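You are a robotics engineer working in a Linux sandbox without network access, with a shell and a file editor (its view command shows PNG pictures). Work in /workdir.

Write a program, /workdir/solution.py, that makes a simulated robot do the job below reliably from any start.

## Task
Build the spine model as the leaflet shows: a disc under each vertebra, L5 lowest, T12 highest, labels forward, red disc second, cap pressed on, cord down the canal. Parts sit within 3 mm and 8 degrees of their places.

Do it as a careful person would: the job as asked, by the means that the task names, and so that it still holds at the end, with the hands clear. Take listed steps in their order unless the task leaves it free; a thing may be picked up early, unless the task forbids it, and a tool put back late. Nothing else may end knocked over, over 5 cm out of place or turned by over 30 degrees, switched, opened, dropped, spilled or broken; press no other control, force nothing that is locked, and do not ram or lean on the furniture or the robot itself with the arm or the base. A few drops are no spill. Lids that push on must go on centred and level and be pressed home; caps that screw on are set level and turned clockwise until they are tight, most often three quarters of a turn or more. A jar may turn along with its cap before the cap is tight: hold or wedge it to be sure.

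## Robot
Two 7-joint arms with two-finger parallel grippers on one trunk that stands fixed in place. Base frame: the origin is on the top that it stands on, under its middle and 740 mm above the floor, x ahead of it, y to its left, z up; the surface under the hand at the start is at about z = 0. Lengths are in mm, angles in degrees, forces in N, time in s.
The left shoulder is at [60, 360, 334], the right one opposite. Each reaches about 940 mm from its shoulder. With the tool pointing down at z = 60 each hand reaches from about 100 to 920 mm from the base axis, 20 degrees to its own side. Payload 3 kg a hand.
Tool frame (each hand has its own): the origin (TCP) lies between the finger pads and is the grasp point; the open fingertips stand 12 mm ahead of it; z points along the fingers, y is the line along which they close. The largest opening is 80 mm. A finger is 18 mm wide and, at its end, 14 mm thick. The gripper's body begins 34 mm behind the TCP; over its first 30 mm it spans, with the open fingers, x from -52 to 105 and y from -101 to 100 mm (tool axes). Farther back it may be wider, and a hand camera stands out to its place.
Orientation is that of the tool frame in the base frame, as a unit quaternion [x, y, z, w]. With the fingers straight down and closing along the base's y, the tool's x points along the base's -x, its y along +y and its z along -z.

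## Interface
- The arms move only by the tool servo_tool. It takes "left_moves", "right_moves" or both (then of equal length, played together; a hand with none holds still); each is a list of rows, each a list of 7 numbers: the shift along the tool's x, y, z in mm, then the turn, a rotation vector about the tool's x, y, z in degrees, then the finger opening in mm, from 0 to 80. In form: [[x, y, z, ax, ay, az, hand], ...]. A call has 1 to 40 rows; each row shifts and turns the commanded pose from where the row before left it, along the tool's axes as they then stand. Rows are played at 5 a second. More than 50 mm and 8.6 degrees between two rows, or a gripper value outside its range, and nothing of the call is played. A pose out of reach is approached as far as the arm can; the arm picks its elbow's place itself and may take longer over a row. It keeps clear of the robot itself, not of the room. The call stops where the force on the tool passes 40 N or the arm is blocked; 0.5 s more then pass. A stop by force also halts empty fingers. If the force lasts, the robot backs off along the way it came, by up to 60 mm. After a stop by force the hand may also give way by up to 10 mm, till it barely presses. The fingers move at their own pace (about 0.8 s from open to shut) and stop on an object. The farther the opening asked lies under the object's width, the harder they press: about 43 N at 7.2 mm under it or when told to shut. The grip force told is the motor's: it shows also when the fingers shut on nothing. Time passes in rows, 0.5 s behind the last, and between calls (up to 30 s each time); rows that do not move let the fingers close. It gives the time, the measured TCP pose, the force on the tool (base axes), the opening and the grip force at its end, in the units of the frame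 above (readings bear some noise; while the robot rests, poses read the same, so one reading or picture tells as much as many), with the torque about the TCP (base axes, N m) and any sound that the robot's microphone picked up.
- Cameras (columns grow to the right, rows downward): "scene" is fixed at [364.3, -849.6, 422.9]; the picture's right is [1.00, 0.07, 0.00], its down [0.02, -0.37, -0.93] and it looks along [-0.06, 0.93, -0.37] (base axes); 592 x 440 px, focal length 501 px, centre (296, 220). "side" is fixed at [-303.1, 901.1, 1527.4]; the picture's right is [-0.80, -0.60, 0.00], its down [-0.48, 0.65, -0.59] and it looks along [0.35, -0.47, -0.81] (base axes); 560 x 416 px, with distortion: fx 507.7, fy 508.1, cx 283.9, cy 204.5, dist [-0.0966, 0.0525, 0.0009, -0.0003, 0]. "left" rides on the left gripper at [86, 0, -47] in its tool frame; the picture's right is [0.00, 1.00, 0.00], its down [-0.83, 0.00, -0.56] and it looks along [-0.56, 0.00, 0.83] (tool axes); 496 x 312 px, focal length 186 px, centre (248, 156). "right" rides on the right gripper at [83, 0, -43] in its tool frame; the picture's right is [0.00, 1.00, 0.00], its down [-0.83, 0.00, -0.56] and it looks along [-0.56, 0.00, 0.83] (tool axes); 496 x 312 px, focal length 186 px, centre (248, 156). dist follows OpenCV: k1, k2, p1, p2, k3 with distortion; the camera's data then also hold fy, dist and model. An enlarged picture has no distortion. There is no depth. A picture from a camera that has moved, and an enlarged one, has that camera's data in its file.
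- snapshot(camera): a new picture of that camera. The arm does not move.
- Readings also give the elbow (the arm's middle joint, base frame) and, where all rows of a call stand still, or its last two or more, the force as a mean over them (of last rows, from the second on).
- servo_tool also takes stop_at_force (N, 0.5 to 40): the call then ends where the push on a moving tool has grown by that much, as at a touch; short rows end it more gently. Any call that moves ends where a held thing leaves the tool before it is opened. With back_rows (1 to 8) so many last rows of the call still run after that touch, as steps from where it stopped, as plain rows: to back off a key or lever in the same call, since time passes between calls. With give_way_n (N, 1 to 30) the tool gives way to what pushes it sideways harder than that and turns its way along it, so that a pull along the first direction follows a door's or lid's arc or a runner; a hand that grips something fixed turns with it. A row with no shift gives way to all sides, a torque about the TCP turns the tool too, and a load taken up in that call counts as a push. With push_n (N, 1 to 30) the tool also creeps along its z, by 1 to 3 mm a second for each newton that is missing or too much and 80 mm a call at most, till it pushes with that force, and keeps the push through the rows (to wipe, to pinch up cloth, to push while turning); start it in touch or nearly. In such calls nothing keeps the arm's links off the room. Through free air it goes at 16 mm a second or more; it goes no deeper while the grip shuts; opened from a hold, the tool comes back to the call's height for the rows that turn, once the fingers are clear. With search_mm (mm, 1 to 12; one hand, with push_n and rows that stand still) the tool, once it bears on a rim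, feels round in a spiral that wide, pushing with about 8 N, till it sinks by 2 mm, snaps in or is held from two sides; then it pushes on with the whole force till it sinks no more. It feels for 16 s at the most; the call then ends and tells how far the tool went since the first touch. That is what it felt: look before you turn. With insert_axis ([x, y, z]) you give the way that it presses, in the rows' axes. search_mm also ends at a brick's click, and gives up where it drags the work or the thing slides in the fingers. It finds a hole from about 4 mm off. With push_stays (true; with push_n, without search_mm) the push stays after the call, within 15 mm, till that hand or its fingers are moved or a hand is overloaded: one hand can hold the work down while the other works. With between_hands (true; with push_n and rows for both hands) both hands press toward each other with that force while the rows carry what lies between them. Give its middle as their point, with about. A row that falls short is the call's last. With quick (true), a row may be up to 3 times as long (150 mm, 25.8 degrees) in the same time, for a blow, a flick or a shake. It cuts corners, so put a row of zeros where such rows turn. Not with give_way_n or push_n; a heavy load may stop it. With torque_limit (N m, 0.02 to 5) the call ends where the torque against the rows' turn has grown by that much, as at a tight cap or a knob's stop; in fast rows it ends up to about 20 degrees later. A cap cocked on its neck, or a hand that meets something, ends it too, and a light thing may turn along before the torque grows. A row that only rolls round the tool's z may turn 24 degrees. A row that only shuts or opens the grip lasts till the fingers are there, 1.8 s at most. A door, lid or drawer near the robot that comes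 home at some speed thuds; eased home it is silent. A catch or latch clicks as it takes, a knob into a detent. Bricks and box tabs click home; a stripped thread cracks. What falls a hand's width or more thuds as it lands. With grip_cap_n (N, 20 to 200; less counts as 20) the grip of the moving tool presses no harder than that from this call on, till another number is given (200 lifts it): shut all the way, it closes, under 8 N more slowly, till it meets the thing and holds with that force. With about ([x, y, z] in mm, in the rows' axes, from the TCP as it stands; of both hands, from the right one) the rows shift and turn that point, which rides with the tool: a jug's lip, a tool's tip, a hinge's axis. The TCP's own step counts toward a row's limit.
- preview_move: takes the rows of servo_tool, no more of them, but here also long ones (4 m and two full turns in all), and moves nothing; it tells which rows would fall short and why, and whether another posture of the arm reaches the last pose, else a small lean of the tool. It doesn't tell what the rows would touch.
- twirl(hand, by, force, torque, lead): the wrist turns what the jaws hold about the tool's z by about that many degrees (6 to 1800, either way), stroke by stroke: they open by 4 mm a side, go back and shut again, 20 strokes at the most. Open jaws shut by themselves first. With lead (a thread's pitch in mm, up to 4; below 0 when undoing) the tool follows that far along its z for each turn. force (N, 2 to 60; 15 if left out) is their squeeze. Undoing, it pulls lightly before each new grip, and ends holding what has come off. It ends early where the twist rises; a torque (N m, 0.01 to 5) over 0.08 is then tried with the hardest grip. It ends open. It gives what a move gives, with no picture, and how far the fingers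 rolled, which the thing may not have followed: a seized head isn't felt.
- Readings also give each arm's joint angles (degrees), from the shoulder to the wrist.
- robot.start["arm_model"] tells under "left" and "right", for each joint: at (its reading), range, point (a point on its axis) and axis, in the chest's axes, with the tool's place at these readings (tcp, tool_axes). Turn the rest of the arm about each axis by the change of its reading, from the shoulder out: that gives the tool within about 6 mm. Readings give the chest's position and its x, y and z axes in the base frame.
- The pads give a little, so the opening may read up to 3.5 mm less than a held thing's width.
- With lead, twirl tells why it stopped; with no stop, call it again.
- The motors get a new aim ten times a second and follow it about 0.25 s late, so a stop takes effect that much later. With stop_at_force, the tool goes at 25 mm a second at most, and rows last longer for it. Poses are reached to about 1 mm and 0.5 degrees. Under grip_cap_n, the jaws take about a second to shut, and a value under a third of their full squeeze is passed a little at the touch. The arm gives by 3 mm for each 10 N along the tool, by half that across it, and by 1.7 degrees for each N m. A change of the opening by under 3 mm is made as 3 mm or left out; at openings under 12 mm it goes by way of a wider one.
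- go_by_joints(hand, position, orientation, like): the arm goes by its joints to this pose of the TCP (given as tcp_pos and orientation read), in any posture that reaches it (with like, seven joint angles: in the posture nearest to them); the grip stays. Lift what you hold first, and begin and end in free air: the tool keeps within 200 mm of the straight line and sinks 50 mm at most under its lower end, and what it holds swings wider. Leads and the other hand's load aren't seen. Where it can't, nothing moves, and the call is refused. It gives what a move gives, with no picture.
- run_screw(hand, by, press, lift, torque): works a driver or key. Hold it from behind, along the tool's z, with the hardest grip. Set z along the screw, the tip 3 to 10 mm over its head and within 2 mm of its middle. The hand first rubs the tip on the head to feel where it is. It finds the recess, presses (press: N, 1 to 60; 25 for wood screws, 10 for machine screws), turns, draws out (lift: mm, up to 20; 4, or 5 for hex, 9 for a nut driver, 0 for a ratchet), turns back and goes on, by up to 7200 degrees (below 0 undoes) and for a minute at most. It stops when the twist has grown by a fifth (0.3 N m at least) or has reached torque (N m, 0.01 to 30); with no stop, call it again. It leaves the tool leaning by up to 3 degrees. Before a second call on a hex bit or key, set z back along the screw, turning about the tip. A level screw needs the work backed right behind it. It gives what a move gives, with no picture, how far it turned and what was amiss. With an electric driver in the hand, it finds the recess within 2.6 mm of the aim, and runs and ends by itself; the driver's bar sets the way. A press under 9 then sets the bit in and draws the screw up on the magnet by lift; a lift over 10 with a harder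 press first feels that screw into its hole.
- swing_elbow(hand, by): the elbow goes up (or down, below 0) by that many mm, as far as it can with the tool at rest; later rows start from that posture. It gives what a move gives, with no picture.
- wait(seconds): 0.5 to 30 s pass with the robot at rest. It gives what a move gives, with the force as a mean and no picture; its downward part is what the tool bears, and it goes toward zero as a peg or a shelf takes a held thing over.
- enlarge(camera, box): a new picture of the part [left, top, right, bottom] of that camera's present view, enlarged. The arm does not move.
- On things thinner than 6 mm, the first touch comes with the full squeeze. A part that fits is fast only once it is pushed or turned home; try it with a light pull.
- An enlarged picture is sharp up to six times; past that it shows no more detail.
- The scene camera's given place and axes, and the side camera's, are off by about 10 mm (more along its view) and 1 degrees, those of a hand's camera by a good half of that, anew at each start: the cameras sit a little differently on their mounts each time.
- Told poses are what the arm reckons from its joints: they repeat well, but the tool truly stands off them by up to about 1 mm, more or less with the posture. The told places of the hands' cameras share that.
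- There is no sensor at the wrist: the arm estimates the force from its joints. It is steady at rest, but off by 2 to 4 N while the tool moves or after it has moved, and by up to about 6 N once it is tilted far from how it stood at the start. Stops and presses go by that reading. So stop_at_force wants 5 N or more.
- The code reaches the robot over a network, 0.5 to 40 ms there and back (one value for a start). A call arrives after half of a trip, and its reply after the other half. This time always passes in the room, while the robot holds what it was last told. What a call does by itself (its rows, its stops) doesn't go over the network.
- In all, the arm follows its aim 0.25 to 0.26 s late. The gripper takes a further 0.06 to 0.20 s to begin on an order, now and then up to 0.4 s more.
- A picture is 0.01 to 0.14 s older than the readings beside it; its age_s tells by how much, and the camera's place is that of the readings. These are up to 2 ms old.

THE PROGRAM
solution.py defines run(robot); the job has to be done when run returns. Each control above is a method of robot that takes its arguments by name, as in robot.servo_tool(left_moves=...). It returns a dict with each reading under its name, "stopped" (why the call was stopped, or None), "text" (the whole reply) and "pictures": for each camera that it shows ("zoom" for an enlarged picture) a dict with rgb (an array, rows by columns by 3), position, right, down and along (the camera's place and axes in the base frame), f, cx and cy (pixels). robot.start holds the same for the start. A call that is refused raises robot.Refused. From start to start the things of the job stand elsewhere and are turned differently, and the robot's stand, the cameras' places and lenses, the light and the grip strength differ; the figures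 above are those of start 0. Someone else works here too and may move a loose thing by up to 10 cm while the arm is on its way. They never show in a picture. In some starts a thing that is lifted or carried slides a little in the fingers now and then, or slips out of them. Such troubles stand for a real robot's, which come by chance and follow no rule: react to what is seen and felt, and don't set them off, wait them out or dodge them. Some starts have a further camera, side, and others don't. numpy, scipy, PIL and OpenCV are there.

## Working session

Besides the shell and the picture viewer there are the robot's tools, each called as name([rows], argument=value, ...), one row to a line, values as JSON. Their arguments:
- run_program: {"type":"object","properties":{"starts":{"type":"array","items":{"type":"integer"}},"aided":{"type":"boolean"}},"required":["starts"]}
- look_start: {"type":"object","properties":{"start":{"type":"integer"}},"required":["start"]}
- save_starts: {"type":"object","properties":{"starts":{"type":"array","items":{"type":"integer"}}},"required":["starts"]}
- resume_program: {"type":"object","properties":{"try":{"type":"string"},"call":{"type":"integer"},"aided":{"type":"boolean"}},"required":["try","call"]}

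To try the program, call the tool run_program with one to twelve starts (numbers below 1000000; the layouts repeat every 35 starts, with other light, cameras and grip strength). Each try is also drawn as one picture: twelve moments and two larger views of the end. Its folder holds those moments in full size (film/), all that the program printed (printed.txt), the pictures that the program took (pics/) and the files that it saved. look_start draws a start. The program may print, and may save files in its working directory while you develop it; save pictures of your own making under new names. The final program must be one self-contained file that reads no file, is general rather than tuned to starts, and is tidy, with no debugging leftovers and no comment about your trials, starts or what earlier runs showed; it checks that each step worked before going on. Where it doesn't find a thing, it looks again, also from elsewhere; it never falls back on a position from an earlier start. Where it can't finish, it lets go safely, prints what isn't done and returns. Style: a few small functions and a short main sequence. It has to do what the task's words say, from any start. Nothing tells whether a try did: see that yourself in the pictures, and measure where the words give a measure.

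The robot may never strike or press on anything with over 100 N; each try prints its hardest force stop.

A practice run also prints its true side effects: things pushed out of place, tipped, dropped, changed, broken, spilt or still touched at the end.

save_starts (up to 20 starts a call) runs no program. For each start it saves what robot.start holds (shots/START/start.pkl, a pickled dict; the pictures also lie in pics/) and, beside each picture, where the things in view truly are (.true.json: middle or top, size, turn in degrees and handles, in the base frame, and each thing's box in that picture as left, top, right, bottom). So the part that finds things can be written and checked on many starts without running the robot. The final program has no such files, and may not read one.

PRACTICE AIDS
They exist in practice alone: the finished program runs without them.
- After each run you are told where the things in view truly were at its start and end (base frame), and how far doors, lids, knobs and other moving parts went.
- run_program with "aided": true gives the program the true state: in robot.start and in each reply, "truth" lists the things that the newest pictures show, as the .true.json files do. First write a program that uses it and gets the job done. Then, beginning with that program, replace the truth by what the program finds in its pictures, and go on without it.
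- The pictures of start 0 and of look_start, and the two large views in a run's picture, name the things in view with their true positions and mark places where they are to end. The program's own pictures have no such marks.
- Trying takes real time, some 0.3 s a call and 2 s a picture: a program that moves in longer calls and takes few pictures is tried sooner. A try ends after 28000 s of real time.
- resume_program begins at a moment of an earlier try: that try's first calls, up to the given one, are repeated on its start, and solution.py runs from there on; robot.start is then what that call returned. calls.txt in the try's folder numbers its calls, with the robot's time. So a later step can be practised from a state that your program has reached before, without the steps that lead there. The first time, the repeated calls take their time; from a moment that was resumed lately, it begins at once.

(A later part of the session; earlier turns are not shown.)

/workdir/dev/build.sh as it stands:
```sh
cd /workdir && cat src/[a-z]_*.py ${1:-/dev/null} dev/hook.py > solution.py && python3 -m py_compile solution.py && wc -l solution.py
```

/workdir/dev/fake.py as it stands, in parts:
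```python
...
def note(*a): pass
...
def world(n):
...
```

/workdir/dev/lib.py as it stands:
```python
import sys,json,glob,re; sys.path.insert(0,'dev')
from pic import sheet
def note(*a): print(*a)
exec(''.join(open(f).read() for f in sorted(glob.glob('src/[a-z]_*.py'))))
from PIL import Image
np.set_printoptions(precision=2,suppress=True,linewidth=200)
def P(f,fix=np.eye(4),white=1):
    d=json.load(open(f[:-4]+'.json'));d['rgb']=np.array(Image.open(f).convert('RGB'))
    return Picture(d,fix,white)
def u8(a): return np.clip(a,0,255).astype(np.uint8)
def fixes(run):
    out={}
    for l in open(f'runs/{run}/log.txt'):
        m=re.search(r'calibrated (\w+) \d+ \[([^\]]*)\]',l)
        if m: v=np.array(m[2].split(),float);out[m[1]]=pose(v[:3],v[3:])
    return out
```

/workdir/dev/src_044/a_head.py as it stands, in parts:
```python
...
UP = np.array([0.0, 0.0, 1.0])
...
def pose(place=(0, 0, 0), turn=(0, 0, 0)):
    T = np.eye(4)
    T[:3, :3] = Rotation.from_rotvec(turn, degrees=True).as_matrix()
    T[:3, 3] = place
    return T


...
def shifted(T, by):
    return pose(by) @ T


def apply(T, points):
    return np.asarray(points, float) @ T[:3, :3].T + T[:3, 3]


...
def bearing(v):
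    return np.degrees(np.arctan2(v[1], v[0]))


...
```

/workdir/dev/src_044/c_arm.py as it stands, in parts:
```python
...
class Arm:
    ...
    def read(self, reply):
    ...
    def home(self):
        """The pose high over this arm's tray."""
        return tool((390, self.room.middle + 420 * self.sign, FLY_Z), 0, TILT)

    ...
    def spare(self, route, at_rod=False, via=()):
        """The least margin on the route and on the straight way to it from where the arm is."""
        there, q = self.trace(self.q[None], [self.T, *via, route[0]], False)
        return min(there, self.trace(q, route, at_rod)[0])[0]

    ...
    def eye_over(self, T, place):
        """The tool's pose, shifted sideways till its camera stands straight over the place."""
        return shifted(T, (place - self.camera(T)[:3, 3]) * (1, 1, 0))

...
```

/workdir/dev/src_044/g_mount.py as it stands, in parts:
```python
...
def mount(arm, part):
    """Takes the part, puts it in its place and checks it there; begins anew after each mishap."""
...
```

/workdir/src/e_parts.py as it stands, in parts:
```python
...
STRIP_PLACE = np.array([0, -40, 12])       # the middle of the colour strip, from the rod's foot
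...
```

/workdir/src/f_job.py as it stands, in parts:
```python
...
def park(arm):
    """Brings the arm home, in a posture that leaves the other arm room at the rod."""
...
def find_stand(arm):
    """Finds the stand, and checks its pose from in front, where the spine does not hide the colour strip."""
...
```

```bash
cd /workdir && cat src/a_head.py src/c_arm.py; cat dev/fake.py; cat dev/hook.py
```

```text
"""Builds the spine model: discs and vertebrae onto the rod, the cap on top, the cord down the canal."""
import itertools
from copy import copy
from dataclasses import dataclass, replace

import cv2
import numpy as np
from scipy import ndimage
from scipy.optimize import least_squares
from scipy.spatial.transform import Rotation

UP = np.array([0.0, 0.0, 1.0])


class Trouble(Exception):
    """A step did not work."""


class Astray(Trouble):
    """The arm does not see or reach a part."""


# ---------------------------------------------------------------- poses (4 x 4 matrices, mm and degrees)

def pose(place=(0, 0, 0), turn=(0, 0, 0)):
    T = np.eye(4)
    T[:3, :3] = Rotation.from_rotvec(turn, degrees=True).as_matrix()
    T[:3, 3] = place
    return T


def flat(place, yaw):
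    return pose(place, (0, 0, yaw))


def tool(place, heading, tilt):
    """Tool pose whose hand leans by tilt toward heading; the camera is then on top, at the opposite side."""
    return flat(place, heading) @ pose(turn=(0, 180 + tilt, 0))


def shifted(T, by):
    return pose(by) @ T


def apply(T, points):
    return np.asarray(points, float) @ T[:3, :3].T + T[:3, 3]


def turn_of(T):
    return Rotation.from_matrix(T[..., :3, :3]).as_rotvec(degrees=True)


def bearing(v):
    return np.degrees(np.arctan2(v[1], v[0]))


def lean(T):
    return np.degrees(np.arccos(np.clip(T[2, 2], -1, 1)))


def levelled(T):
    return flat(T[:3, 3], bearing(T[:, 0]))


def close(T, U, mm, degrees):
    return norm((T - U)[:3, 3]) < mm and norm(turn_of(inv(T) @ U)) < degrees


def norm(v):
    return np.linalg.norm(v, axis=-1)


inv = np.linalg.inv

# ---------------------------------------------------------------- moving

TILT = 34            # at this lean the hand's camera looks straight down, and the rod passes the hand
FLY_Z = 400
BODY_GAP = 33        # the robot keeps at least this far from itself
EASY = 12            # a route with so many mm to spare is an easy one
ROD_TOP, SACRUM_TOP = 321, 100
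VERTEBRA = [(0, 0, -10, 25), (-25, 32, -8, 20), (25, 32, -8, 20), (0, 52, -8, 20)]        # balls that cover one


class Room:
    """What the arms have to keep off. The middle and the leaflet are rough bounds till the first look."""

    def __init__(self):
        self.stand = None        # pose of the rod's foot
        self.built = 0           # z of the top of the highest mounted vertebra
        self.middle = -50        # y between the two trays
        self.leaflet = pose((440, 400, 0))       # the middle of its lower edge; it leans back toward the wall
        self.heaps = []          # middle and radius of other things that lie on the table
        self.seen = {}           # where each part was last seen
        self.fallen = set()      # the parts that have slipped out of the fingers

    def at_rod(self, place, within):
        return self.stand is not None and norm(place[:2] - self.stand[:2, 3]) < within

    def on_table(self, place):
        return 20 < place[0] < 620 and -560 < place[1] - self.middle < 520 and not self.at_rod(place, 20)

    def over_base(self, place):
        x, y, _ = apply(inv(self.stand), place)
        return abs(x) < 70 and -55 < y < 75

    def gap(self, balls, hand, at_rod):
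        x, y, z = np.moveaxis(balls, -1, 0)
        behind = apply(inv(self.leaflet), balls)[..., 0]
        leaflet = np.max([(0.62 * z - 8 - behind) / 1.2, z - 268, self.middle + 30 - y], 0)
        gaps = [np.clip(self.leaflet[0, 3] + 210, 600, 650) - x, leaflet, np.where(hand, np.inf, z - 36)]
        gaps += [np.maximum(norm(balls[..., :2] - middle) - radius, z - 45) for middle, radius in self.heaps]
        if self.stand is not None:
            near = apply(inv(self.stand), balls)
            sacrum = to_segment(near, (-35, 5, 80), (35, 5, 80)) - 22
            rod = to_segment(near, (0, 0, 0), (0, 0, ROD_TOP)) - 18
            spine = np.min([norm(near[..., :2] - ball[:2]) - ball[3] for ball in VERTEBRA], 0)
            spine = np.maximum(spine, z - self.built) - np.where(hand, 3, 10) if self.built else rod
            gaps += [sacrum, np.where(hand & at_rod, np.inf, np.minimum(rod, spine))]
        return np.min(gaps, 0)


def between(a, b, step, turn_step=8):
    """Poses on the straight way from a (left out) to b."""
    shift, turn = b[:3, 3] - a[:3, 3], turn_of(inv(a) @ b)
    n = max(1, int(np.ceil(max(norm(shift) / step, norm(turn) / turn_step))))
    return [shifted(a @ pose(turn=turn * k / n), shift * k / n) for k in range(1, n + 1)]


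class Arm:
    def __init__(self, robot, side, room):
        self.robot, self.side, self.room = robot, side, room
        self.sign = 1 if side == 'left' else -1
        self.chain = Chain(robot.start['arm_model'][side], robot.start['chest position'])
        self.other = None
        self.random = np.random.default_rng(0)
        self.opening = self.width = 80
        self.heard = ''                      # the sounds since the fingers last opened or shut
        self.way_down = None                 # a route to a place where the held part may be laid
        self.part = self.load = None         # the held part, and its pose in the tool's frame
        self.read(robot.start)
        self.told_mount = inv(self.T) @ told_pose(robot.start['pictures'][side])
        self.camera_fix, self.white = np.eye(4), 1

    def read(self, reply):
        self.T = pose(reply[self.side + '_tcp_pos'])
        self.T[:3, :3] = Rotation.from_quat(reply[self.side + '_orientation']).as_matrix()
        self.q = np.array(reply[self.side + '_joint angles'])
        before, self.width = self.width, reply[self.side + '_grip_width']
        self.force = np.array(reply[self.side + '_ft_force'])
        self.heard += reply.get('text', '').partition('heard:')[2].partition('\n')[0]
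        if self.part and (self.width < 3 or self.width < before - 2 and 'left the tool' in (reply['stopped'] or '')):
            name = self.part.name
            self.room.seen[name] = self.T[:3, 3] * (1, 1, 0)
            self.room.fallen.add(name)
            self.hold(None)
            raise Trouble(f'{name} slipped out of the fingers')
        return reply

    def hold(self, part, load=None):
        self.part, self.load = part, load
        self.chain.carry([(*apply(load, ball[:3]), ball[3]) for ball in part.balls] if part else [])

    def rows(self, rows, **options):
        """Plays the rows; tells whether they ran to their end."""
        for k in range(0, len(rows), 40):
            moves = [[*map(float, row), float(self.opening)] for row in rows[k:k + 40]]
            if self.read(self.robot.servo_tool(**{self.side + '_moves': moves}, **options))['stopped']:
                return False
        return True

    def move(self, *route, step=40, touch=None):
        """Goes straight from pose to pose. With touch it stops at that force, and tells whether it got through."""
        path = [self.T]
        for goal in route:
            path += between(path[-1], goal, step)
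        steps = [inv(a) @ b for a, b in zip(path, path[1:])]
        through = self.rows([[*s[:3, 3], *turn_of(s)] for s in steps], **({'stop_at_force': touch} if touch else {}))
        if not touch and not close(self.T, path[-1], 12, 5):
            note('short', (self.T - path[-1])[:3, 3], self.q.round(), self.T[:3, 3])  #D
            raise Trouble(f'the {self.side} arm did not get where it was sent')
        return through

    def rise(self, by, **options):
        return self.move(shifted(self.T, by * UP), **options)

    def grip(self, opening):
        self.hold(None)
        self.opening, self.heard = min(80, opening), ''
        self.rows([[0] * 6])

    def home(self):
        """The pose high over this arm's tray."""
        return tool((390, self.room.middle + 420 * self.sign, FLY_Z), 0, TILT)

    def margin(self, q, at_rod):
        """How many mm each posture has to spare: to the robot itself, to the room and to the joints' ends."""
        chain, other = self.chain, self.other.chain
        balls = chain.balls(q)
        body = [to_segment(balls, a, b) - r for a, b, r in POST]
        body.append((norm(balls[:, :, None] - other.balls(self.other.q)[0]) - other.radii).min(2))
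        own = np.minimum((np.min(body, 0) - chain.radii)[:, chain.link > 0].min(1), chain.own_gap(balls)) - BODY_GAP
        own = np.maximum(own, (own + 8) / 5)       # the robot guards itself, so a little less is worth a try
        room = (self.room.gap(balls, chain.link == 6, at_rod) - chain.radii)[:, chain.link > 0].min(1)
        return np.min([own, room, 3 * (chain.slack(q) - 1)], 0)

    def trace(self, q, route, at_rod):
        """The least margin on the route for each posture that it is begun in, and the postures at its end."""
        least = np.full(len(q), np.inf)
        for a, b in zip(route[:1] + route, route):
            for goal in between(a, b, 45, 14):
                q, reached = self.chain.solve(goal, q, 4)
                least = np.minimum(least, np.where(reached, self.margin(q, at_rod), -np.inf))
        return least, q

    def spare(self, route, at_rod=False, via=()):
        """The least margin on the route and on the straight way to it from where the arm is."""
        there, q = self.trace(self.q[None], [self.T, *via, route[0]], False)
        return min(there, self.trace(q, route, at_rod)[0])[0]

    def postures(self, route, at_rod=False):
        """Postures at the route's first pose from which the whole route is clear, and their margins."""
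        hand = np.array(HAND)
        if min((self.room.gap(apply(T, hand[:, :3]), True, at_rod) - hand[:, 3]).min() for T in route) < 0:
            return np.zeros((0, 7)), np.zeros(0)
        guesses = self.random.uniform((-150, -60, -150, 80, -130, 0, -200), (150, 90, 150, 170, 130, 150, 110), (100, 7))
        q, reached = self.chain.solve(route[-1], np.vstack([self.q, guesses]))
        best = q[np.argsort(np.where(reached, -self.margin(q, at_rod), np.inf))[:16]]
        q, reached = self.chain.solve(route[-1], np.vstack([q[reached], *self.random.normal(best, 12, (4, 16, 7))]), 8)
        q = q[reached & (self.margin(q, at_rod) > 0)]
        if not len(q):
            return q, np.zeros(0)
        q = self.trace(q, route[::-1], at_rod)[1]
        least = self.trace(q, route, at_rod)[0]
        return q[least > 0], least[least > 0]

    def ease(self, route, at_rod=False):
        return self.postures(route, at_rod)[1].max(initial=-1)

    def begin(self, route, at_rod=False):
        """Goes to the route's first pose, in a posture from which the rest is clear."""
        way = between(self.T, route[0], 40)
        arc = [shifted(way[(len(way) - 1) // 2], abs(self.T - route[0])[2, 3] / 2 * UP)]
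        if self.spare(route, at_rod, arc) > EASY:
            guess = self.trace(self.q[None], [self.T, *arc, route[0]], False)[1][0]  #D
            self.move(*arc, route[0])
            if np.abs(guess - self.q).max() > 15: note('drift', (self.q - guess).round())  #D
        if self.spare(route, at_rod) > EASY:
            return self.move(route[0])
        q, least = self.postures(route, at_rod)
        for k in np.argsort(0.04 * norm(q - self.q) - np.minimum(least, 2 * EASY))[:15:3]:
            if self.spare(route, at_rod) < min(EASY, least[k] - 5):
                self.swing(q[k])
                note('swung', self.side, self.spare(route, at_rod), least[k], len(q), self.q.round())  #D
        if self.spare(route, at_rod) < -5:
            raise Trouble(f'the {self.side} arm finds no clear way')
        return self.move(route[0])

    def judge(self, ways):
        """The least margin and the cost of each way through the joints' space."""
        q = np.linspace(ways[:, :-1], ways[:, 1:], int(np.abs(np.diff(ways[0], axis=0)).max() / 7) + 3)[1:]
        T, hand = self.chain.tools(q.reshape(-1, 7)), self.chain.link == 6
        lowest = (self.chain.balls(q.reshape(-1, 7))[:, hand, 2] - self.chain.radii[hand]).min(1)
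        margins = np.minimum(self.margin(q.reshape(-1, 7), False), lowest - 30)
        astray = np.maximum(0, np.abs(T[:, :3, 3] - (330, self.room.middle, 350)) - (130, 450, 150)).sum(1)
        tipped = 1 - T[:, 2, :3] @ self.load[:3, 2] if self.part else 0
        costs = np.maximum(0, 2 * EASY - margins) ** 2 + astray + 1000 * tipped
        length = norm(np.diff(ways, axis=1)).sum(1)
        return margins.reshape(q.shape[:3]).min((0, 2)), costs.reshape(q.shape[:3]).mean((0, 2)) + 0.3 * length

    def swing(self, goal):
        """Goes by the joints to a posture, if the way there can be bent till it is clear."""
        way, here = np.linspace(self.q, goal, 5), self.margin(self.q[None], False)[0]
        bends = np.sin(np.outer(np.arange(5), (1, 2, 3)) * np.pi / 4) * (1, 0.5, 0.3)
        for k in range(30):
            ways = way + bends @ self.random.normal(size=(30, 3, 7)) * np.linspace(0, 25, 30)[:, None, None]
            least, costs = self.judge(ways)
            way, least = ways[costs.argmin()], least[costs.argmin()]
            if k > 6 and least > min(EASY, here - 2):
                break
        note('way', k, least, here, costs.min())  #D
        if least > min(0, here - 2):
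            # In short steps, since the robot picks its own way for a long one.
            all(self.step_to(q) for a, b in zip(way, way[1:]) for q in np.linspace(a, b, int(np.abs(b - a).max() / 26) + 2)[1:])

    def step_to(self, q):
        T = self.chain.tools(q)[0]
        try:
            reply = self.robot.go_by_joints(hand=self.side, position=T[:3, 3].tolist(), like=q.tolist(),
                                            orientation=Rotation.from_matrix(T[:3, :3]).as_quat().tolist())
        except self.robot.Refused:
            return False
        stopped = self.read(reply)['stopped']
        if stopped or np.abs(self.q - q).max() > 12: note('joints off', q.round(), self.q.round(), self.margin(self.q[None], False), T[:3, 3])  #D
        return not stopped and norm(self.chain.balls(q) - self.chain.balls(self.q)).max() < 35

    def camera(self, T):
        return T @ self.told_mount @ self.camera_fix

    def eye_over(self, T, place):
        """The tool's pose, shifted sideways till its camera stands straight over the place."""
        return shifted(T, (place - self.camera(T)[:3, 3]) * (1, 1, 0))

    def picture(self, around=None, radius=0):
        """The hand camera's whole view, or a close-up of a ball in the room."""
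        if around is None:
            return Picture(self.robot.snapshot(camera=self.side)['pictures'][self.side], self.camera_fix, self.white)
        whole = Picture(self.robot.start['pictures'][self.side])
        whole.pose = self.camera(self.T)
        ring = whole.pixels(around + radius * np.vstack([whole.pose[:3, :2].T, -whole.pose[:3, :2].T]))
        size = np.array(whole.rgb.shape[1::-1])
        half = size * np.clip((np.ptp(ring, axis=0) / size).max(), 1 / 6, 0.9) / 2
        middle = np.clip(ring.mean(0), half, size - half)
        reply = self.robot.enlarge(camera=self.side, box=[*(middle - half).tolist(), *(middle + half).tolist()])
        return Picture(reply['pictures']['zoom'], self.camera_fix, self.white)


exec(open('dev/lib.py').read())
import pickle
def note(*a): pass
class Fake:
    Refused=KeyError
    def __init__(s,n): s.start=pickle.load(open(f'shots/{n}/start.pkl','rb'))
def world(n):
    r=Fake(n);room=Room();L,R=Arm(r,'left',room),Arm(r,'right',room);L.other=R;R.other=L
    th={}
    for f in glob.glob(f'shots/{n}/pics/*.true.json'):
        for t in json.load(open(f))['things']: th[(t['name'],tuple(t['centre']))]=t
    th=list(th.values());st=[t for t in th if 'sacrum' in t['name']][0]
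    room.stand=flat((*st['centre'][:2],0),st['yaw'])@pose((0,-10,0));room.middle=room.stand[1,3]
    vx=max(t['centre'][0] for t in th if 'vert' in t['name'])
    room.leaflet=flat((vx+80,room.middle+300,0),0)
    for A in (L,R): A.q=A.chain.solve(A.home(),[0,-18,0,125,0,106,0])[0][0];A.T=A.home()
    for A in (L,R):
        q,least=A.postures([A.home()]);q=np.vstack([A.q,q[least>min(24,least.max()-1)]])
        rm=np.minimum((to_segment(A.chain.balls(q),*apply(room.stand,[(0,0,250),(0,0,550)]))-A.chain.radii).min(1),190)
        A.q=q[np.argmax(rm-0.05*norm(q-A.q))]
    return room,L,R,th
# ---- dev hook
import time as _time, traceback as _tb
np.set_printoptions(precision=2, suppress=True, linewidth=200)
_log = open('log.txt', 'w'); _state = dict(n=0, t=0, truth=None)
def note(*a):
    print(f"[{_state['n']} {_state['t']:.0f}s]", *[round(float(v), 2) if isinstance(v, (float, np.floating)) else
          tuple(round(float(u), 1) for u in v) if isinstance(v, tuple) else v for v in a], file=_log, flush=True)
def describe(G):
    return f'y{G[1, 3]:.0f} h{bearing(-G[:, 0]):.0f} t{180 - lean(G):.0f}'
def true_miss(part, T):
    if not _state['truth']: return ''
    key = {'the cap': 'cap', 'the cord': 'cord'}.get(part.name) or (part.colour + '-tip' if isinstance(part, (Vertebra, ToppledVertebra)) else 'disc')
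    mid = (0, 93, 0) if key == 'cord' else (0, 26.5, -8.5) if 'tip' in key else (0, 0, -getattr(part, "height", 0) / 2)
    things = _state['truth']; things = things['things'] if isinstance(things, dict) else things
    c = [t for t in things if key in t['name']]
    if not c: return 'true?'
    t = min(c, key=lambda t: norm(t['centre'] - apply(T, mid)))
    return f"TRUE{(apply(inv(T), t['centre']) - mid).round(1)} yaw{(t['yaw'] - bearing(T[:, 0]) + 90) % 180 - 90:.0f} tilt{t['tilt']}"
class _Robot:
    def __init__(s, r): s.r = r; s.start = r.start; s.Refused = r.Refused
    def __getattr__(s, name):
        def call(**k):
            try: out = getattr(s.r, name)(**k)
            except s.Refused as e:
                _state['n'] += 1; note('REFUSED', name, str(e)[:150]); raise
            _state['n'] += 1; _state['t'] = out.get('t', _state['t']); _state['truth'] = out.get('truth', _state['truth'])
            extra = [l for l in out['text'].split('\n') if 'heard' in l or 'search' in l.lower() or 'touch' in l.lower()]
            if out.get('stopped') or extra: note('  !', name, out.get('stopped'), *[e[:260] for e in extra])
            return out
        return call
_run = run
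def run(robot):
    t0 = _time.process_time()
    try: _run(_Robot(robot))
    except Exception: _tb.print_exc(); note(_tb.format_exc())
    note('cpu', _time.process_time() - t0)
def say(*a): pass
_rec = open('rec.pkl', 'wb'); _picture = Arm.picture
def _pic(s, around=None, radius=0):
    import pickle, sys
    p = _picture(s, around, radius); f = sys._getframe(1); part = f.f_locals.get('part')
    pickle.dump(dict(n=_state['n'], side=s.side, white=s.white, fix=s.camera_fix, around=around, tool=s.T, load=s.load, q=s.q, oq=s.other.q,
                     by=f.f_code.co_name, part=part and part.name, top=getattr(part, 'top', 0), T=f.f_locals.get('T'), room=vars(s.room), truth=_state['truth']), _rec); _rec.flush()
    return p
Arm.picture = _pic
```

```bash
cd /workdir && ls runs/045_start3153; sed -n 605,660p runs/045_start3153/calls.txt | cut -c1-140; tail -30 runs/045_start3153/printed.txt | cut -c1-200
```

```text
calls.txt
film
film.png
log.txt
pics
printed.txt
rec.pkl
solution.py
605 669.3 s servo_tool
606 670.1 s servo_tool
607 670.8 s servo_tool
608 671.5 s servo_tool
609 672.3 s servo_tool
610 673.6 s servo_tool
611 675.0 s servo_tool
612 676.1 s servo_tool
613 676.9 s servo_tool
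614 676.9 s enlarge
615 679.9 s servo_tool
616 680.6 s servo_tool
617 681.6 s servo_tool
618 682.4 s servo_tool
619 682.4 s enlarge
620 682.5 s enlarge
621 682.5 s snapshot
622 686.7 s servo_tool
623 687.5 s servo_tool
624 687.5 s enlarge
625 688.9 s servo_tool
626 688.9 s enlarge
627 693.5 s servo_tool
628 694.5 s servo_tool
629 695.8 s servo_tool
630 699.3 s go_by_joints
631 700.5 s go_by_joints
632 701.7 s go_by_joints
633 703.0 s go_by_joints
634 704.3 s go_by_joints
635 705.8 s go_by_joints
636 708.0 s go_by_joints
637 709.3 s go_by_joints
638 710.6 s go_by_joints
639 712.2 s go_by_joints
640 713.6 s go_by_joints
641 715.1 s servo_tool
642 715.9 s servo_tool
643 715.9 s enlarge
644 715.9 s enlarge
645 717.0 s servo_tool
646 717.7 s servo_tool
647 718.5 s servo_tool
648 719.2 s servo_tool
649 719.9 s servo_tool
650 722.5 s servo_tool
651 725.4 s servo_tool
652 726.5 s servo_tool
653 727.6 s servo_tool
654 729.7 s go_by_joints
655 730.9 s go_by_joints
656 732.0 s go_by_joints
657 733.2 s go_by_joints
658 734.4 s go_by_joints
659 735.5 s go_by_joints
660 736.7 s go_by_joints
The spine model is built.
```

```bash
cd /workdir && cat > dev/t_strip.py <<'E'
exec(open('dev/fake.py').read())
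for n in range(35):
    room,L,R,th=world(n);room.built=303
    out=[]
    for A in (L,R):
        v=A.eye_over(shifted(A.home(),20*UP),apply(room.stand,STRIP_PLACE))
        out.append(round(float(A.spare([v])),1))
    print(n,out,room.stand[:2,3].round(),round(bearing(room.stand[:,0])))
E
OMP_NUM_THREADS=1 python3 dev/t_strip.py
cat > dev/b_stand.py <<'E'
def body(robot,room,L,R,parts):
    room.built=max(p.top for p in parts[:12])
    note('known',room.stand[:2,3],bearing(room.stand[:,0]))
    for A in (L,R): park(A)
    for A in (L,R):
        find_stand(A);note('now',room.stand[:2,3],bearing(room.stand[:,0]))
    room.stand=room.stand@pose((40,30,0),(0,0,10))
    find_stand(L);note('now',room.stand[:2,3],bearing(room.stand[:,0]))
    part=parts[13];mount(L if part.side=='left' else R,part)
    note('DONE')
E
python3 dev/res.py 045_3153 616 13 14 dev/b_stand.py
```

```text
0 [76.8, 76.8] [301.  59.] 27
1 [75.8, 75.8] [186.  61.] 68
2 [71.3, 70.6] [194.  33.] -80
3 [71.8, 72.2] [228.  39.] -115
4 [74.8, 74.8] [264.  18.] 94
5 [77.8, 77.8] [207.  66.] 29
6 [77.8, 77.8] [ 209. -149.] 159
7 [71.5, 71.0] [175.  53.] -84
8 [76.8, 76.8] [219.   9.] 4
9 [77.8, 77.8] [210.  67.] 115
10 [77.8, 77.8] [208.  29.] 121
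11 [43.0, 43.4] [337.  49.] 71
12 [70.8, 70.8] [230.  61.] 149
13 [77.8, 77.8] [192. -24.] 162
14 [77.8, 77.8] [ 194. -175.] 41
15 [77.8, 77.8] [187.  74.] 104
16 [74.5, 74.2] [175.  36.] -157
17 [73.8, 73.8] [257.  77.] 166
18 [77.8, 77.8] [182.  33.] 141
19 [77.8, 77.8] [314.  33.] 1
20 [74.9, 74.9] [279.  49.] -20
21 [68.8, 68.8] [256.  49.] -36
22 [73.0, 73.5] [309.  74.] 90
23 [77.8, 77.8] [318.  31.] 12
24 [71.8, 71.8] [308.  39.] 62
25 [72.8, 72.8] [256.  47.] 175
26 [71.8, 71.9] [192. -61.] -53
27 [69.1, 69.0] [ 309. -171.] -106
28 [70.1, 70.7] [ 324. -148.] -118
29 [71.8, 73.4] [328.  40.] -29
30 [68.8, 68.8] [246.  10.] -65
31 [29.8, 29.8] [170. -27.] 32
32 [77.8, 77.8] [299.  57.] 111
33 [75.8, 75.8] [209. -23.] 15
34 [70.9, 71.9] [304.  35.] -51
1547 solution.py
```

resume_program(try="045_start3153", call=616, aided=true)

```text
start 3153: the program ran to its end; ended at 777 s after 81 calls; force stops 0; side effects: none; picture: runs/046_start3153/film.png
truly, at the start (base frame, mm): sacrum stand middle [237.0, 35.0, 161.0], turned -115.0 degrees; spinal disc middle [236.0, -265.0, 9.0], turned -84.0 degrees; purple-tipped vertebra middle [357.0, 373.0, 20.0], turned -84.0 degrees; bulging disc middle [307.0, -203.0, 9.0], turned -99.0 degrees; blue-tipped vertebra middle [247.0, 467.0, 20.0], turned -93.0 degrees; spinal disc middle [243.0, -134.0, 9.0], turned -89.0 degrees; green-tipped vertebra middle [359.0, 270.0, 20.0], turned -89.0 degrees; spinal disc middle [304.0, -269.0, 9.0], turned -84.0 degrees; yellow-tipped vertebra middle [250.0, 371.0, 20.0], turned -84.0 degrees; spinal disc middle [239.0, -200.0, 9.0], turned -99.0 degrees; orange-tipped vertebra middle [356.0, 469.0, 20.0], turned -93.0 degrees; spinal disc middle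 [311.0, -137.0, 9.0], turned -89.0 degrees; red-tipped vertebra middle [252.0, 268.0, 20.0], turned -89.0 degrees; spinal cord rod middle [386.0, -230.0, 18.0], turned 177.0 degrees; end cap middle [213.0, -333.0, 16.0], turned 23.0 degrees; health booklet middle [684.0, 274.0, 388.0], turned -90.0 degrees
truly, at the end (base frame, mm): sacrum stand middle [237.0, 35.0, 161.0], turned -115.0 degrees; spinal disc middle [228.0, 39.0, 173.0], turned -115.0 degrees; purple-tipped vertebra middle [252.0, 30.0, 125.0], turned -111.0 degrees; bulging disc middle [228.0, 39.0, 139.0], turned -113.0 degrees; blue-tipped vertebra middle [252.0, 29.0, 159.0], turned -115.0 degrees; spinal disc middle [228.0, 40.0, 274.0], turned -115.0 degrees; green-tipped vertebra middle [252.0, 28.0, 193.0], turned -115.0 degrees; spinal disc middle [228.0, 40.0, 105.0], turned -114.0 degrees; yellow-tipped vertebra middle [252.0, 29.0, 227.0], turned -115.0 degrees; spinal disc middle [228.0, 39.0, 207.0], turned -115.0 degrees; orange-tipped vertebra middle [253.0, 29.0, 261.0], turned -113.0 degrees; spinal disc middle [228.0, 40.0, 240.0], turned -114.0 degrees; red-tipped vertebra middle [253.0, 28.0, 294.0], turned -115.0 degrees; spinal cord rod middle [252.0, 28.0, 224.0], turned -175.0 degrees; end cap middle [228.0, 39.0, 317.0], turned 43.0 degrees; health booklet middle [684.0, 274.0, 388.0], turned -90.0 degrees
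```

```bash
cd /workdir && cut -c1-200 runs/046_start3153/log.txt; grep -n "TROUBLE\|== the cord\|AGAIN" runs/044_start3153/log.txt 2>/dev/null | head; cat runs/044_start3153/printed.txt; sed -n 655,700p runs/044_start3153/calls.txt | tr '\n' ';'
```

```text
[4 682s] [(array([ 139.88, -584.24]), np.float64(65.40707049173007))]
[4 682s] known [228.62  39.22] -115.0
[10 688s] stand [228.72  39.27] -114.22 [-0.09  0.07] 0.78
[12 692s] now [228.62  39.22] -115.0
[14 696s] stand [227.86  39.12] -115.14 [ 0.41 -0.64] -0.14
[16 700s] now [228.62  39.22] -115.0
[18 704s] stand [228.17  39.39] -115.12 [-44.65 -23.07] -10.12
[22 706s] stand [227.89  40.05] -114.27 [ 15.38 -33.61] -29.63
[26 707s] stand [228.32  39.63] -115.15 [ 2.12 -0.81] -1.77
[28 711s] now [228.32  39.63] -115.15
[33 713s] grasp the cord Cor [ 391.55 -137.     18.02] 176.71 7.25 True 4.75 y109 h90 t34 10
[38 721s] pick [ 391.3  -135.49   18.12] [ 0.08 -0.  ] 176.85 0.98 TRUE[ 0.1  1.7 -0.3] yaw0 tilt90
[38 721s] grasp the cord Cor [ 391.3  -135.49   18.03] 176.85 12.0 True 0.0 y109 h90 t34 10
[43 725s] pick [ 391.12 -133.08   20.03] [ 0.04 -0.  ] 176.75 0.98 TRUE[-0.4  4.1 -2.1] yaw0 tilt90
[43 725s] grasp the cord Cor [ 391.12 -133.08   18.51] 176.75 12.22 True -0.22 y109 h90 t34 10
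[45 731s] grip 9.0 10 [ 0.47 -0.25 -0.29] margin [52.5]
[46 732s] way 7 21.97 40.2 308.81
[56 749s] swung right 46.94 70.58 106 [ -20.   44.   96.   94.    8.  118. -109.]
[60 750s] load [-0.35 -0.   -1.97] [ 0.76 -0.   -0.02] 0.47 9.0 TRUE[-0.2  3.3  0.3] yaw75 tilt0
[65 754s] lined up [-0.73 -0.01  5.46] [-0.3   0.2   0.53]
[66 757s] entered [-0.13  0.09 -9.04] [-1.1  0.7 -0.5] 9.0
[67 760s] led [ 0.17  0.09 -0.64] [-1.5 -0.6 -0.8] 9.0 margin [70.97]
[68 761s]   ! servo_tool None heard: thud
[69 762s] way 7 47.03 42.05 52.2
[77 772s] swung right 81.04 81.15 121 [-60. -19. 101. 101.  39. 104.  36.]
[81 777s] DONE
[81 777s] cpu 6.77
Trying again: T12 is no longer where it was.
Trying again: the cord is no longer where it was.
Trying again: the right arm does not reach the cord.
Trying again: the left arm does not reach the cord.
Trying again: the right arm does not reach the cord.
Trying again: the left arm does not reach the cord.
Trying again: the right arm does not reach the cord.
Trying again: the left arm does not reach the cord.
Trying again: the right arm does not reach the cord.
Trying again: the left arm does not reach the cord.
Trying again: the right arm does not reach the cord.
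Trying again: the left arm does not reach the cord.
Stopped: the cord could not be mounted. Not mounted: the cord
655 736.9 s servo_tool;656 738.1 s servo_tool;657 740.0 s go_by_joints;658 741.1 s go_by_joints;659 742.2 s go_by_joints;660 743.4 s go_by_joints;661 744.5 s go_by_joints;662 745.7 s go_by_joints;663 746.8 s go_by_joints;664 748.0 s go_by_joints;665 749.1 s go_by_joints;666 750.2 s go_by_joints;667 751.4 s go_by_joints;668 752.7 s go_by_joints;669 753.4 s servo_tool;670 753.5 s enlarge;671 754.6 s servo_tool;672 755.4 s servo_tool;673 755.4 s enlarge;674 756.5 s servo_tool;675 757.3 s servo_tool;676 757.3 s enlarge;677 758.2 s servo_tool;678 759.0 s servo_tool;679 759.0 s enlarge;680 761.9 s servo_tool;681 762.7 s servo_tool;682 765.5 s servo_tool;683 765.5 s enlarge;684 766.3 s servo_tool;685 766.3 s enlarge;686 769.2 s servo_tool;687 769.9 s servo_tool;688 770.9 s servo_tool;689 771.6 s servo_tool;690 771.7 s enlarge;691 771.7 s enlarge;692 771.8 s enlarge;693 771.9 s enlarge;694 771.9 s enlarge;695 772.0 s enlarge;696 772.0 s enlarge;697 772.1 s enlarge;698 772.2 s enlarge;699 772.2 s enlarge;700 772.3 s enlarge;
```

```bash
cd /workdir && cat src/e_parts.py
```

```text
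# ---------------------------------------------------------------- the parts

HOLE, ROD, STRIP = box(5.2, 3.2), box(4.8, 2.85), box(64.5, 9.3)
STRIP_PLACE = np.array([0, -40, 12])       # the middle of the colour strip, from the rod's foot
CANAL_Y, CANAL_TOP = 27.5, 300
TRAY_FLOOR, BASE_TOP, RIM = 4, 12, 13


@dataclass(eq=False)
class Grasp:
    pose: np.ndarray     # the tool's pose in the part's frame
    width: float         # the part's width there; 0 stands for shut fingers that only drag or push it
    cost: float          # how unwelcome it is
    serves: bool         # whether the part can be mounted or set upright in it, and not just moved

    def on(self, T):
        return (T if self.width else levelled(T)) @ self.pose


def pinch(corner, heading, tilt):
    """The tool's pose with the lowest edge of the fingertips at the given place."""
    return tool(corner, heading, tilt) @ pose((9 * min(1, tilt / 20), 0, -12))


DRAGS = [Grasp(pinch((0, 0, 0), heading, tilt), 0, 8 + abs(tilt - TILT) / 30, False)
         for tilt in (TILT, 47, 17, 55, 62, 0) for heading in range(0, 360, 20)]


def grid(xs, ys, z):
    return np.stack(np.broadcast_arrays(*np.meshgrid(xs, ys), z), -1)


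def holes(picture, around, half, z):
    """Rough poses of the small dark oblongs that lie in a bright face."""
    plan = Plan(picture, pose((*around[:2], z)), half, 0.7)
    value = cv2.blur(plan.value, (3, 3))
    dark = plan.value < 0.7 * cv2.morphologyEx(value, cv2.MORPH_CLOSE, plan.ring(0, 5))
    framed = plan.mean(value, 0, 2.5) < 0.75 * cv2.erode(value, plan.ring(8, 11))
    return [pose_along(blob) for blob in plan.blobs(dark, 20, 100, framed)]


class Part:
    """A part's frame lies in the middle of its top; x runs along its hole, y to the spine's back."""
    side = 'right'                   # the arm that handles it
    eye = (0, 0, 0)                  # the point over which the camera stands to look at it
    balls = [(0, 0, -8, 22)]
    core, radius = (0, 0, 0), 31     # what a picture of its outline takes in
    details = [(core, radius)]       # the close-ups that tell how it lies in the fingers
    middle, span = (0, 0, 0), 55     # what a picture of all of it and of the fingers' places takes in
    share = 0.35                     # so much of its outline has to be seen to know it
    play, slide = (2, 2, 4, 3, 3, 5), (1, 1, 4, 3, 3, 5)       # how far its pose may be off, lying and held
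    reaches = (3.5, 1.5, 0.8)        # how far its edges are looked for in each round of measuring it where it lies
    clearance = 7                    # the fingers open so much wider than it is
    turns = range(0, 360, 45)        # the ways round in which it may be mounted
    headroom = 22                    # it is brought in this far over its entry
    toppled = None                   # the same part, lying on its side
    release = None                   # if it lies wrongly: the tool's pose over a free place that sets it upright

    def see(self, picture, around, half):
        """Level poses of every part of this kind that the picture shows near a place, the surest first."""
        fits = []
        for T in self.spot(picture, around, half):
            raised = [(picture.raised(T, rise), (4, 4, 8, 8, 8, 8)) for rise in (-3, 5, 12, 20) if picture.pose[2, 3] < 300]
            fits.append(best_fit([picture], [(T, (4, 4, 1.5, 1, 1, 8)), *raised], self.face, (4, 2, 1.5)))
        return [levelled(T) for T, share in sorted(fits, key=lambda f: -f[1]) if share > self.share]

    def measure(self, pictures, T):
        """Its pose as two close pictures show it, and whether that is sure."""
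        T, share = best_fit(pictures, [(T, self.play), *self.propped(pictures[0], T)], self.face, self.reaches)
        note('pick', T[:3, 3], turn_of(flat((0, 0, 0), -bearing(T[:, 0])) @ T)[:2], bearing(T[:, 0]), share, true_miss(self, T))  #D
        return self.settled(T), share > 0.53

    def settled(self, T):
        """The measured pose, laid level on the table, the tray's floor or the stand's base if it nearly lies so."""
        floor = min((0, TRAY_FLOOR, BASE_TOP), key=lambda z: abs(z + self.lying - T[2, 3]))
        rise = T[2, 3] - floor - self.lying
        return shifted(levelled(T), -0.75 * rise * UP) if abs(rise) < 3 and lean(T) < 4 else T

    def propped(self, picture, T):
        """Rough poses, with their play, in which it may lie on something or lean against it."""
        tilts = [(0, 0, 0), *oval(18, 18)[::12, 0], *oval(36, 36)[::9, 0]]
        return [(picture.raised(T, rise) @ pose(turn=tilt), (4, 4, 10, 15, 15, 15)) for rise in (2, 12) for tilt in tilts]

    def turned_like(self, T, other):
        return T

    def slid(self, picture, T):
        """Rough poses to which it may have slid in the fingers."""
        return [T @ pose(-depth * UP) for depth in (3, 6, 9)]

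    def entry(self, stand, turn):
        return stand @ flat((ROD_TOP + self.height) * UP, turn)

    def travel(self):
        """How far under its entry it is led: to just over its place, or as far as the hand passes the rod."""
        return min(76, ROD_TOP + self.height - self.top - 3)

    def sits(self, picture, stand):
        """Whether the picture shows it in its place."""
        place = stand @ pose(self.top * UP)
        seen, share = fit([picture], place, self.outline, (0.5, 0.5, 10, 0.01, 0.01, 2), (3, 1.5, 1))
        note('seat', (inv(place) @ seen)[:3, 3], share, self.has_colour(picture, seen))  #D
        return self.has_colour(picture, seen) and share > 0.25 and abs(seen[2, 3] - self.top) < 5

    def out_of_sight(self, T, held):
        """The tool's pose, turned so that the held part leaves the view straight down free."""
        return T


class Disc(Part):
    height = lying = 10
    turns = (0, 180)
    rings = [(21.8, 15.7, 0), (23, 16.5, -5), (21.8, 15.7, -10)]

    def __init__(self, name, colour):
        self.name, self.colour = name, colour
        self.grasps = []
        for heading, skew, tilt in itertools.product((90, 270, 0, 180), (0, -12, 12, -28, 28), (TILT, 47, 15)):
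            turned = flat((0, 0, 0), heading + skew)
            self.grasps.append(Grasp(turned @ pinch((2, 0, -8.6), 0, tilt), 2 * norm(turned[:2, 1] * self.rings[1][:2]),
                                     abs(skew) / 7 + (tilt != TILT), tilt == TILT))
        self.grasps += DRAGS

    def spot(self, picture, around, half):
        return [T for T in holes(picture, around, half, 13) if self.has_colour(picture, T)]

    def turned_like(self, T, other):
        return min((T @ flat((0, 0, 0), turn) for turn in self.turns), key=lambda U: norm(turn_of(inv(other) @ U)))

    def slid(self, picture, T):
        found = [hole for depth in (0, 5) for hole in holes(picture, T[:3, 3], 22, T[2, 3] - depth)]
        return super().slid(picture, T) + [hole @ flat((0, 0, 0), 180 * (hole[:, 0] @ T[:, 0] < 0)) for hole in found]

    def has_colour(self, picture, T):
        return coloured(picture.colours(apply(T, oval(14, 11)[None, :, 0])), self.colour).mean() > 0.5

    def sits(self, picture, stand):
        return self.has_colour(picture, stand @ pose(self.top * UP))

    def face(self, eye):
        return np.vstack([oval(*self.rings[0]), HOLE])

    def outline(self, eye):
        return np.vstack([silhouette(self.rings, eye), HOLE])


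class Vertebra(Disc):
    height = lying = 24
    side, middle, span, clearance, turns = 'left', (0, 22, 0), 64, 12, (0,)
    balls = VERTEBRA

    def __init__(self, name, colour):
        self.name, self.colour = name, colour
        level = list(LEVELS).index(name)
        a, b = 25.5 - 1.17 * level, 17.65 - 0.51 * level
        self.rings = [(a, b, 0), (a, b, -self.height)]
        self.grasps = []
        for heading, tilt in itertools.product((90, 270), (TILT, 43, 17, 0)):
            cost = abs(tilt - TILT) / 17 + 2 * (tilt > TILT)
            for skew in (0, -20, 20):
                width = 2 * norm(flat((0, 0, 0), skew)[:2, 0] * (a, b))
                self.grasps.append(Grasp(tool((0, 0, 5 if tilt > TILT else 1.5), heading + skew, tilt), width,
                                         cost + abs(skew) / 5, tilt in (TILT, 17)))
            if tilt <= TILT:
                self.grasps.append(Grasp(tool((0, 58, 0), heading, tilt), 9, cost + 1, False))
        self.grasps += DRAGS
        self.toppled, self.flipped = ToppledVertebra(name, colour), self.turned_over()

    def turned_over(self):
        """The same part lying upside down: it is taken by its process and swung over."""
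        part = copy(self)
        part.grasps = [replace(grasp, serves=False) for grasp in self.grasps if grasp.pose[1, 3] < 20]
        part.grasps.append(Grasp(pinch((0, 65, -22), 90, 50), 11, -3, True))
        part.eye, part.release = (0, 45, 0), tool((0, 0, 98), 0, -72)
        return part

    def upside_down(self, pictures, T):
        """Whether the upper joint processes lie deep instead of level with the top: two views agree at their depth."""
        def agreement(depth):
            joints = apply(T, grid(np.r_[-27:-15, 16:28], np.arange(28, 48), -depth))
            return np.corrcoef([np.ptp(picture.colours(joints), axis=2).ravel() for picture in pictures])[0, 1]
        note('depth', self.name, max(range(-6, 24), key=agreement), max(map(agreement, range(-6, 24))))  #D
        return max(range(-6, 24), key=agreement) > 7

    def spot(self, picture, around, half):
        found = []
        for hole, flip in itertools.product(holes(picture, around, half, 28), (0, 180)):
            points = apply(hole @ flat((0, 0, 0), flip), grid(np.arange(-18, 19), np.arange(55, 75), -8))
            tip = points[coloured(picture.colours(points), self.colour)]
            if len(tip) > 25:
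                T = flat(hole[:3, 3], bearing(tip.mean(0) - hole[:3, 3]) - 90)
                arch = picture.colours(apply(T, grid((-12, -10, 10, 12), (22, 26, 30), -5)))
                found += [T] * bool(coloured(arch, 'cream').mean() > 0.5)
        return found

    def has_colour(self, picture, T):
        return coloured(picture.colours(apply(T, grid(np.arange(-9, 10), np.arange(58, 72), -8))), self.colour).sum() > 20

    sits = Part.sits

    def outline(self, eye):
        return np.vstack([silhouette(self.rings, eye), self.face(eye)])

    def out_of_sight(self, T, held):
        process_ahead = held[0, 1] > 0
        return shifted(T @ pose(turn=(0, 10 - (180 - lean(T)), 0)), 15 * UP) if process_ahead else T


class ToppledVertebra(Part):
    """A vertebra on its side, to be pushed over. Its frame lies at the height of the push, and x runs along its faces."""
    lying, span, turns, turned_like = 44, 70, Disc.turns, Disc.turned_like
    grasps = [Grasp(flat((0, 0, 0), side) @ pinch((38, 0, 0), skew, tilt), 0, abs(skew) / 20, False)
              for side in (90, 270) for skew in (0, -30, 30, -60, 60, -90, 90) for tilt in (TILT, 0)]

    def __init__(self, name, colour):
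        self.name, self.colour = name, colour

    def see(self, picture, around, half):
        plan = Plan(picture, pose((*around[:2], self.lying)), half + 40, 1)
        tip = ndimage.binary_opening(coloured(plan.rgb, self.colour), plan.ring(0, 3))
        bone = plan.tinted() & coloured(plan.rgb, 'cream') & ~coloured(plan.rgb, 'cream', 12)
        return [pose_along(blob) for blob in plan.blobs(ndimage.binary_closing(bone | tip, plan.ring(0, 3)), 1000, 4500, tip)]

    def measure(self, pictures, T):
        return T, True


class Cap(Part):
    height = lying = 24
    name, share, clearance, play = 'the cap', 0.6, 10, (2, 2, 3, 0.5, 0.5, 0.1)
    top, slide = 329, (1, 1, 3, 0.5, 0.5, 0.1)
    rings = [(10.9, 10.9, 0), (13.4, 13.4, -4.5), (13.4, 13.4, -24)]
    grasps = [Grasp(pinch((2, 0, -10), heading, tilt), 27, tilt != TILT, tilt == TILT)
              for heading, tilt in itertools.product(range(0, 360, 20), (TILT, 47, 15))] + DRAGS

    def spot(self, picture, around, half):
        plan = Plan(picture, pose((*around[:2], 26)), half, 1)
        shade = np.log(plan.value + 20)
        rim = plan.mean(shade, 14, 16) - plan.mean(shade, 11, 13)
        dark = cv2.dilate(cv2.blur(plan.value, (3, 3)), plan.ring(0, 8)) < 0.7 * plan.mean(plan.value, 20, 45)
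        grey = plan.mean(plan.tinted() | (plan.value == 0), 0, 14) < 0.1
        return [pose(p) for p in plan.points[(rim == ndimage.maximum_filter(rim, 9)) & (rim > 0.15) & dark & grey]]

    def face(self, eye):
        return inward(silhouette(self.rings, eye))

    outline = face

    def has_colour(self, picture, T):
        inside, outside = (np.median(picture.colours(apply(T, oval(r, r)[None, :, 0]))) for r in (8, 20))
        return inside < 0.7 * outside


class Cord(Part):
    """Its frame lies at its tip, and y runs to its head."""
    name, middle, radius, span, share, clearance, play = 'the cord', (0, 85, 0), 105, 115, 0.5, 16, (2, 0.1, 4, 1, 0.01, 5)
    length, lying, headroom, top, slide = 186, 14, 55, 317, (2, 0.01, 8, 4, 0.01, 5)
    details, reaches = [((0, 30, 0), 7), ((0, 80, 0), 7)], (5, 3, 2.2)
    core, eye, balls = middle, (40, 85, 0), [(0, y, 0, 14) for y in range(10, 186, 24)]
    grasps = [Grasp(pinch((0, 110, -depth), 90, tilt), 10, abs(tilt - TILT) / 10 + 2 * (depth < 11), True)
              for tilt in (TILT, 45, 20) for depth in (11, 6.5)]
    grasps += [Grasp(pinch((0, y, -6.5), heading, tilt), 10, 3 + (TILT - tilt) / 10 + (y < 100), False)
               for y in (100, 70) for heading in (90, 270) for tilt in (TILT, 17, 0)]

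    def spot(self, picture, around, half):
        plan = Plan(picture, pose((*around[:2], 18)), half + 90, 1)
        found = []
        for blob in plan.blobs(coloured(plan.rgb, 'yellow'), 1400, 3000):
            T = pose_along(blob) @ flat((0, 0, 0), 90)
            y = apply(inv(T), blob)[:, 1]
            if y.max() > -y.min():
                T, y = T @ flat((0, 0, 0), 180), -y
            found += [T @ pose((0, (y.max() + y.min() - self.length) / 2, 0))] * bool(abs(np.ptp(y) - self.length) < 18)
        return found

    def propped(self, picture, T):
        middle = T @ pose(self.middle)
        return [(picture.raised(middle, rise) @ pose(turn=(slope, 0, 0)) @ inv(pose(self.middle)), (4, 0.1, 10, 5, 0.01, 5))
                for rise in (-8, 0) for slope in (-5, 1, 6)]

    def face(self, eye):
        return np.vstack([line((-5, 18, 0), (-5, 160, 0), 50), line((5, 160, 0), (5, 18, 0), 50)])

    def outline(self, eye):
        return np.vstack([line((-x, y - 1.6 * x, 0), (-x, y + 1.6 * x, 0), 25) for x in (-5, 5) for (_, y, _), _ in self.details])

    def entry(self, stand, turn):
        return stand @ flat((0, CANAL_Y, CANAL_TOP), turn) @ pose(turn=(90, 0, 0))

    def travel(self):
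        return 55

    def sits(self, picture, stand):
        """Whether its head shows over the canal, in the size that it has when it is all the way down."""
        place = stand @ pose((0, CANAL_Y, self.top - 4))
        plan = Plan(picture, place, 25, 0.5)
        yellow = ndimage.binary_opening(ndimage.binary_fill_holes(coloured(plan.rgb, 'yellow')), plan.ring(0, 7))
        return any(norm(head.mean(0) - place[:3, 3]) < 5 for head in plan.blobs(yellow, 300, 460))


def spot_stand(picture, around, half):
    """The pose of the rod's foot, told from the colour strip on the stand's base, or None."""
    plan = Plan(picture, pose((*around[:2], STRIP_PLACE[2])), half + 80, 2)
    shares = [np.sqrt(np.abs(plan.mean(coloured(plan.rgb, colour, 0.6), 0, 10))) for colour in LEVELS.values()]
    best, strip = 2.2, None
    for yaw in range(0, 360, 3):
        steps = np.outer(2.5 - np.arange(6), flat((0, 0, 0), yaw)[1::-1, 0]) * 21.3 / plan.mm
        score = sum(np.roll(share, step, (0, 1)) for share, step in zip(shares, steps.round().astype(int)))
        if score.max() > best:
            best, strip = score.max(), flat(plan.points.reshape(-1, 3)[score.argmax()], yaw)
    if strip is not None:
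        strip = fit([picture.without_greys()], strip, lambda eye: STRIP, (5, 5, 0.01, 0.001, 0.001, 5), (5, 3, 1.5))[0]
        return flat(apply(strip, -STRIP_PLACE) * (1, 1, 0), bearing(strip[:, 0]))


def spot_leaflet(picture, middle):
    """The pose of the middle of the leaflet's lower edge: the sharpest long step from dark to bright behind the tray."""
    def step(T):
        shade = np.log(picture.colours(apply(T, grid((-14, -9, -4, 4, 9, 14), np.arange(-150, 150, 10), 0))).mean(2) + 30)
        return np.quantile(shade[:, 3:].min(1) - shade[:, :3].max(1), 0.3)
    return max((flat((x, middle + 300, 0), yaw) for x in range(350, 540, 3) for yaw in range(-14, 15, 2)), key=step)


def spot_heaps(picture):
    """The middle and radius of each coloured thing on the table that is too large to be a part."""
    plan = Plan(picture, pose((*picture.pose[:2, 3], 25)), 320, 4)
    mask = ndimage.binary_opening(plan.tinted(), plan.ring(0, 45))
    return [(blob[:, :2].mean(0), plan.mm * np.sqrt(len(blob) / np.pi)) for blob in plan.blobs(mask, 8000, 50000)]
```

```bash
cd /workdir && cat > dev/b_cord.py <<'E'
def body(robot,room,L,R,parts):
    room.built=max(p.top for p in parts[:12])
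    for A in (L,R): park(A)
    part=parts[13];mount(R,part)
    note('DONE')
E
python3 dev/res.py 045_3153 616 13 14 dev/b_cord.py
```

```text
1542 solution.py
```

resume_program(try="044_start3153", call=687, aided=true)

```text
start 3153: the program ran to its end; ended at 836 s after 88 calls; force stops 0; side effects: none; picture: runs/047_start3153/film.png
truly, at the start (base frame, mm): sacrum stand middle [237.0, 35.0, 161.0], turned -115.0 degrees; spinal disc middle [236.0, -265.0, 9.0], turned -84.0 degrees; purple-tipped vertebra middle [357.0, 373.0, 20.0], turned -84.0 degrees; bulging disc middle [307.0, -203.0, 9.0], turned -99.0 degrees; blue-tipped vertebra middle [247.0, 467.0, 20.0], turned -93.0 degrees; spinal disc middle [243.0, -134.0, 9.0], turned -89.0 degrees; green-tipped vertebra middle [359.0, 270.0, 20.0], turned -89.0 degrees; spinal disc middle [304.0, -269.0, 9.0], turned -84.0 degrees; yellow-tipped vertebra middle [250.0, 371.0, 20.0], turned -84.0 degrees; spinal disc middle [239.0, -200.0, 9.0], turned -99.0 degrees; orange-tipped vertebra middle [356.0, 469.0, 20.0], turned -93.0 degrees; spinal disc middle [311.0, -137.0, 9.0], turned -89.0 degrees; red-tipped vertebra middle [252.0, 268.0, 20.0], turned -89.0 degrees; spinal cord rod middle [386.0, -230.0, 18.0], turned 177.0 degrees; end cap middle [213.0, -333.0, 16.0], turned 23.0 degrees; health booklet middle [684.0, 274.0, 388.0], turned -90.0 degrees
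truly, at the end (base frame, mm): sacrum stand middle [237.0, 35.0, 161.0], turned -115.0 degrees; spinal disc middle [228.0, 39.0, 173.0], turned -112.0 degrees; purple-tipped vertebra middle [251.0, 28.0, 125.0], turned -116.0 degrees; bulging disc middle [228.0, 39.0, 139.0], turned -112.0 degrees; blue-tipped vertebra middle [252.0, 30.0, 159.0], turned -112.0 degrees; spinal disc middle [228.0, 39.0, 274.0], turned -115.0 degrees; green-tipped vertebra middle [251.0, 27.0, 193.0], turned -117.0 degrees; spinal disc middle [228.0, 39.0, 105.0], turned -116.0 degrees; yellow-tipped vertebra middle [252.0, 29.0, 227.0], turned -114.0 degrees; spinal disc middle [228.0, 39.0, 207.0], turned -114.0 degrees; orange-tipped vertebra middle [251.0, 26.0, 261.0], turned -119.0 degrees; spinal disc middle [228.0, 39.0, 240.0], turned -111.0 degrees; red-tipped vertebra middle [253.0, 29.0, 294.0], turned -113.0 degrees; spinal cord rod middle [253.0, 28.0, 224.0], turned 124.0 degrees; end cap middle [228.0, 39.0, 317.0], turned 43.0 degrees; health booklet middle [684.0, 274.0, 388.0], turned -90.0 degrees
```

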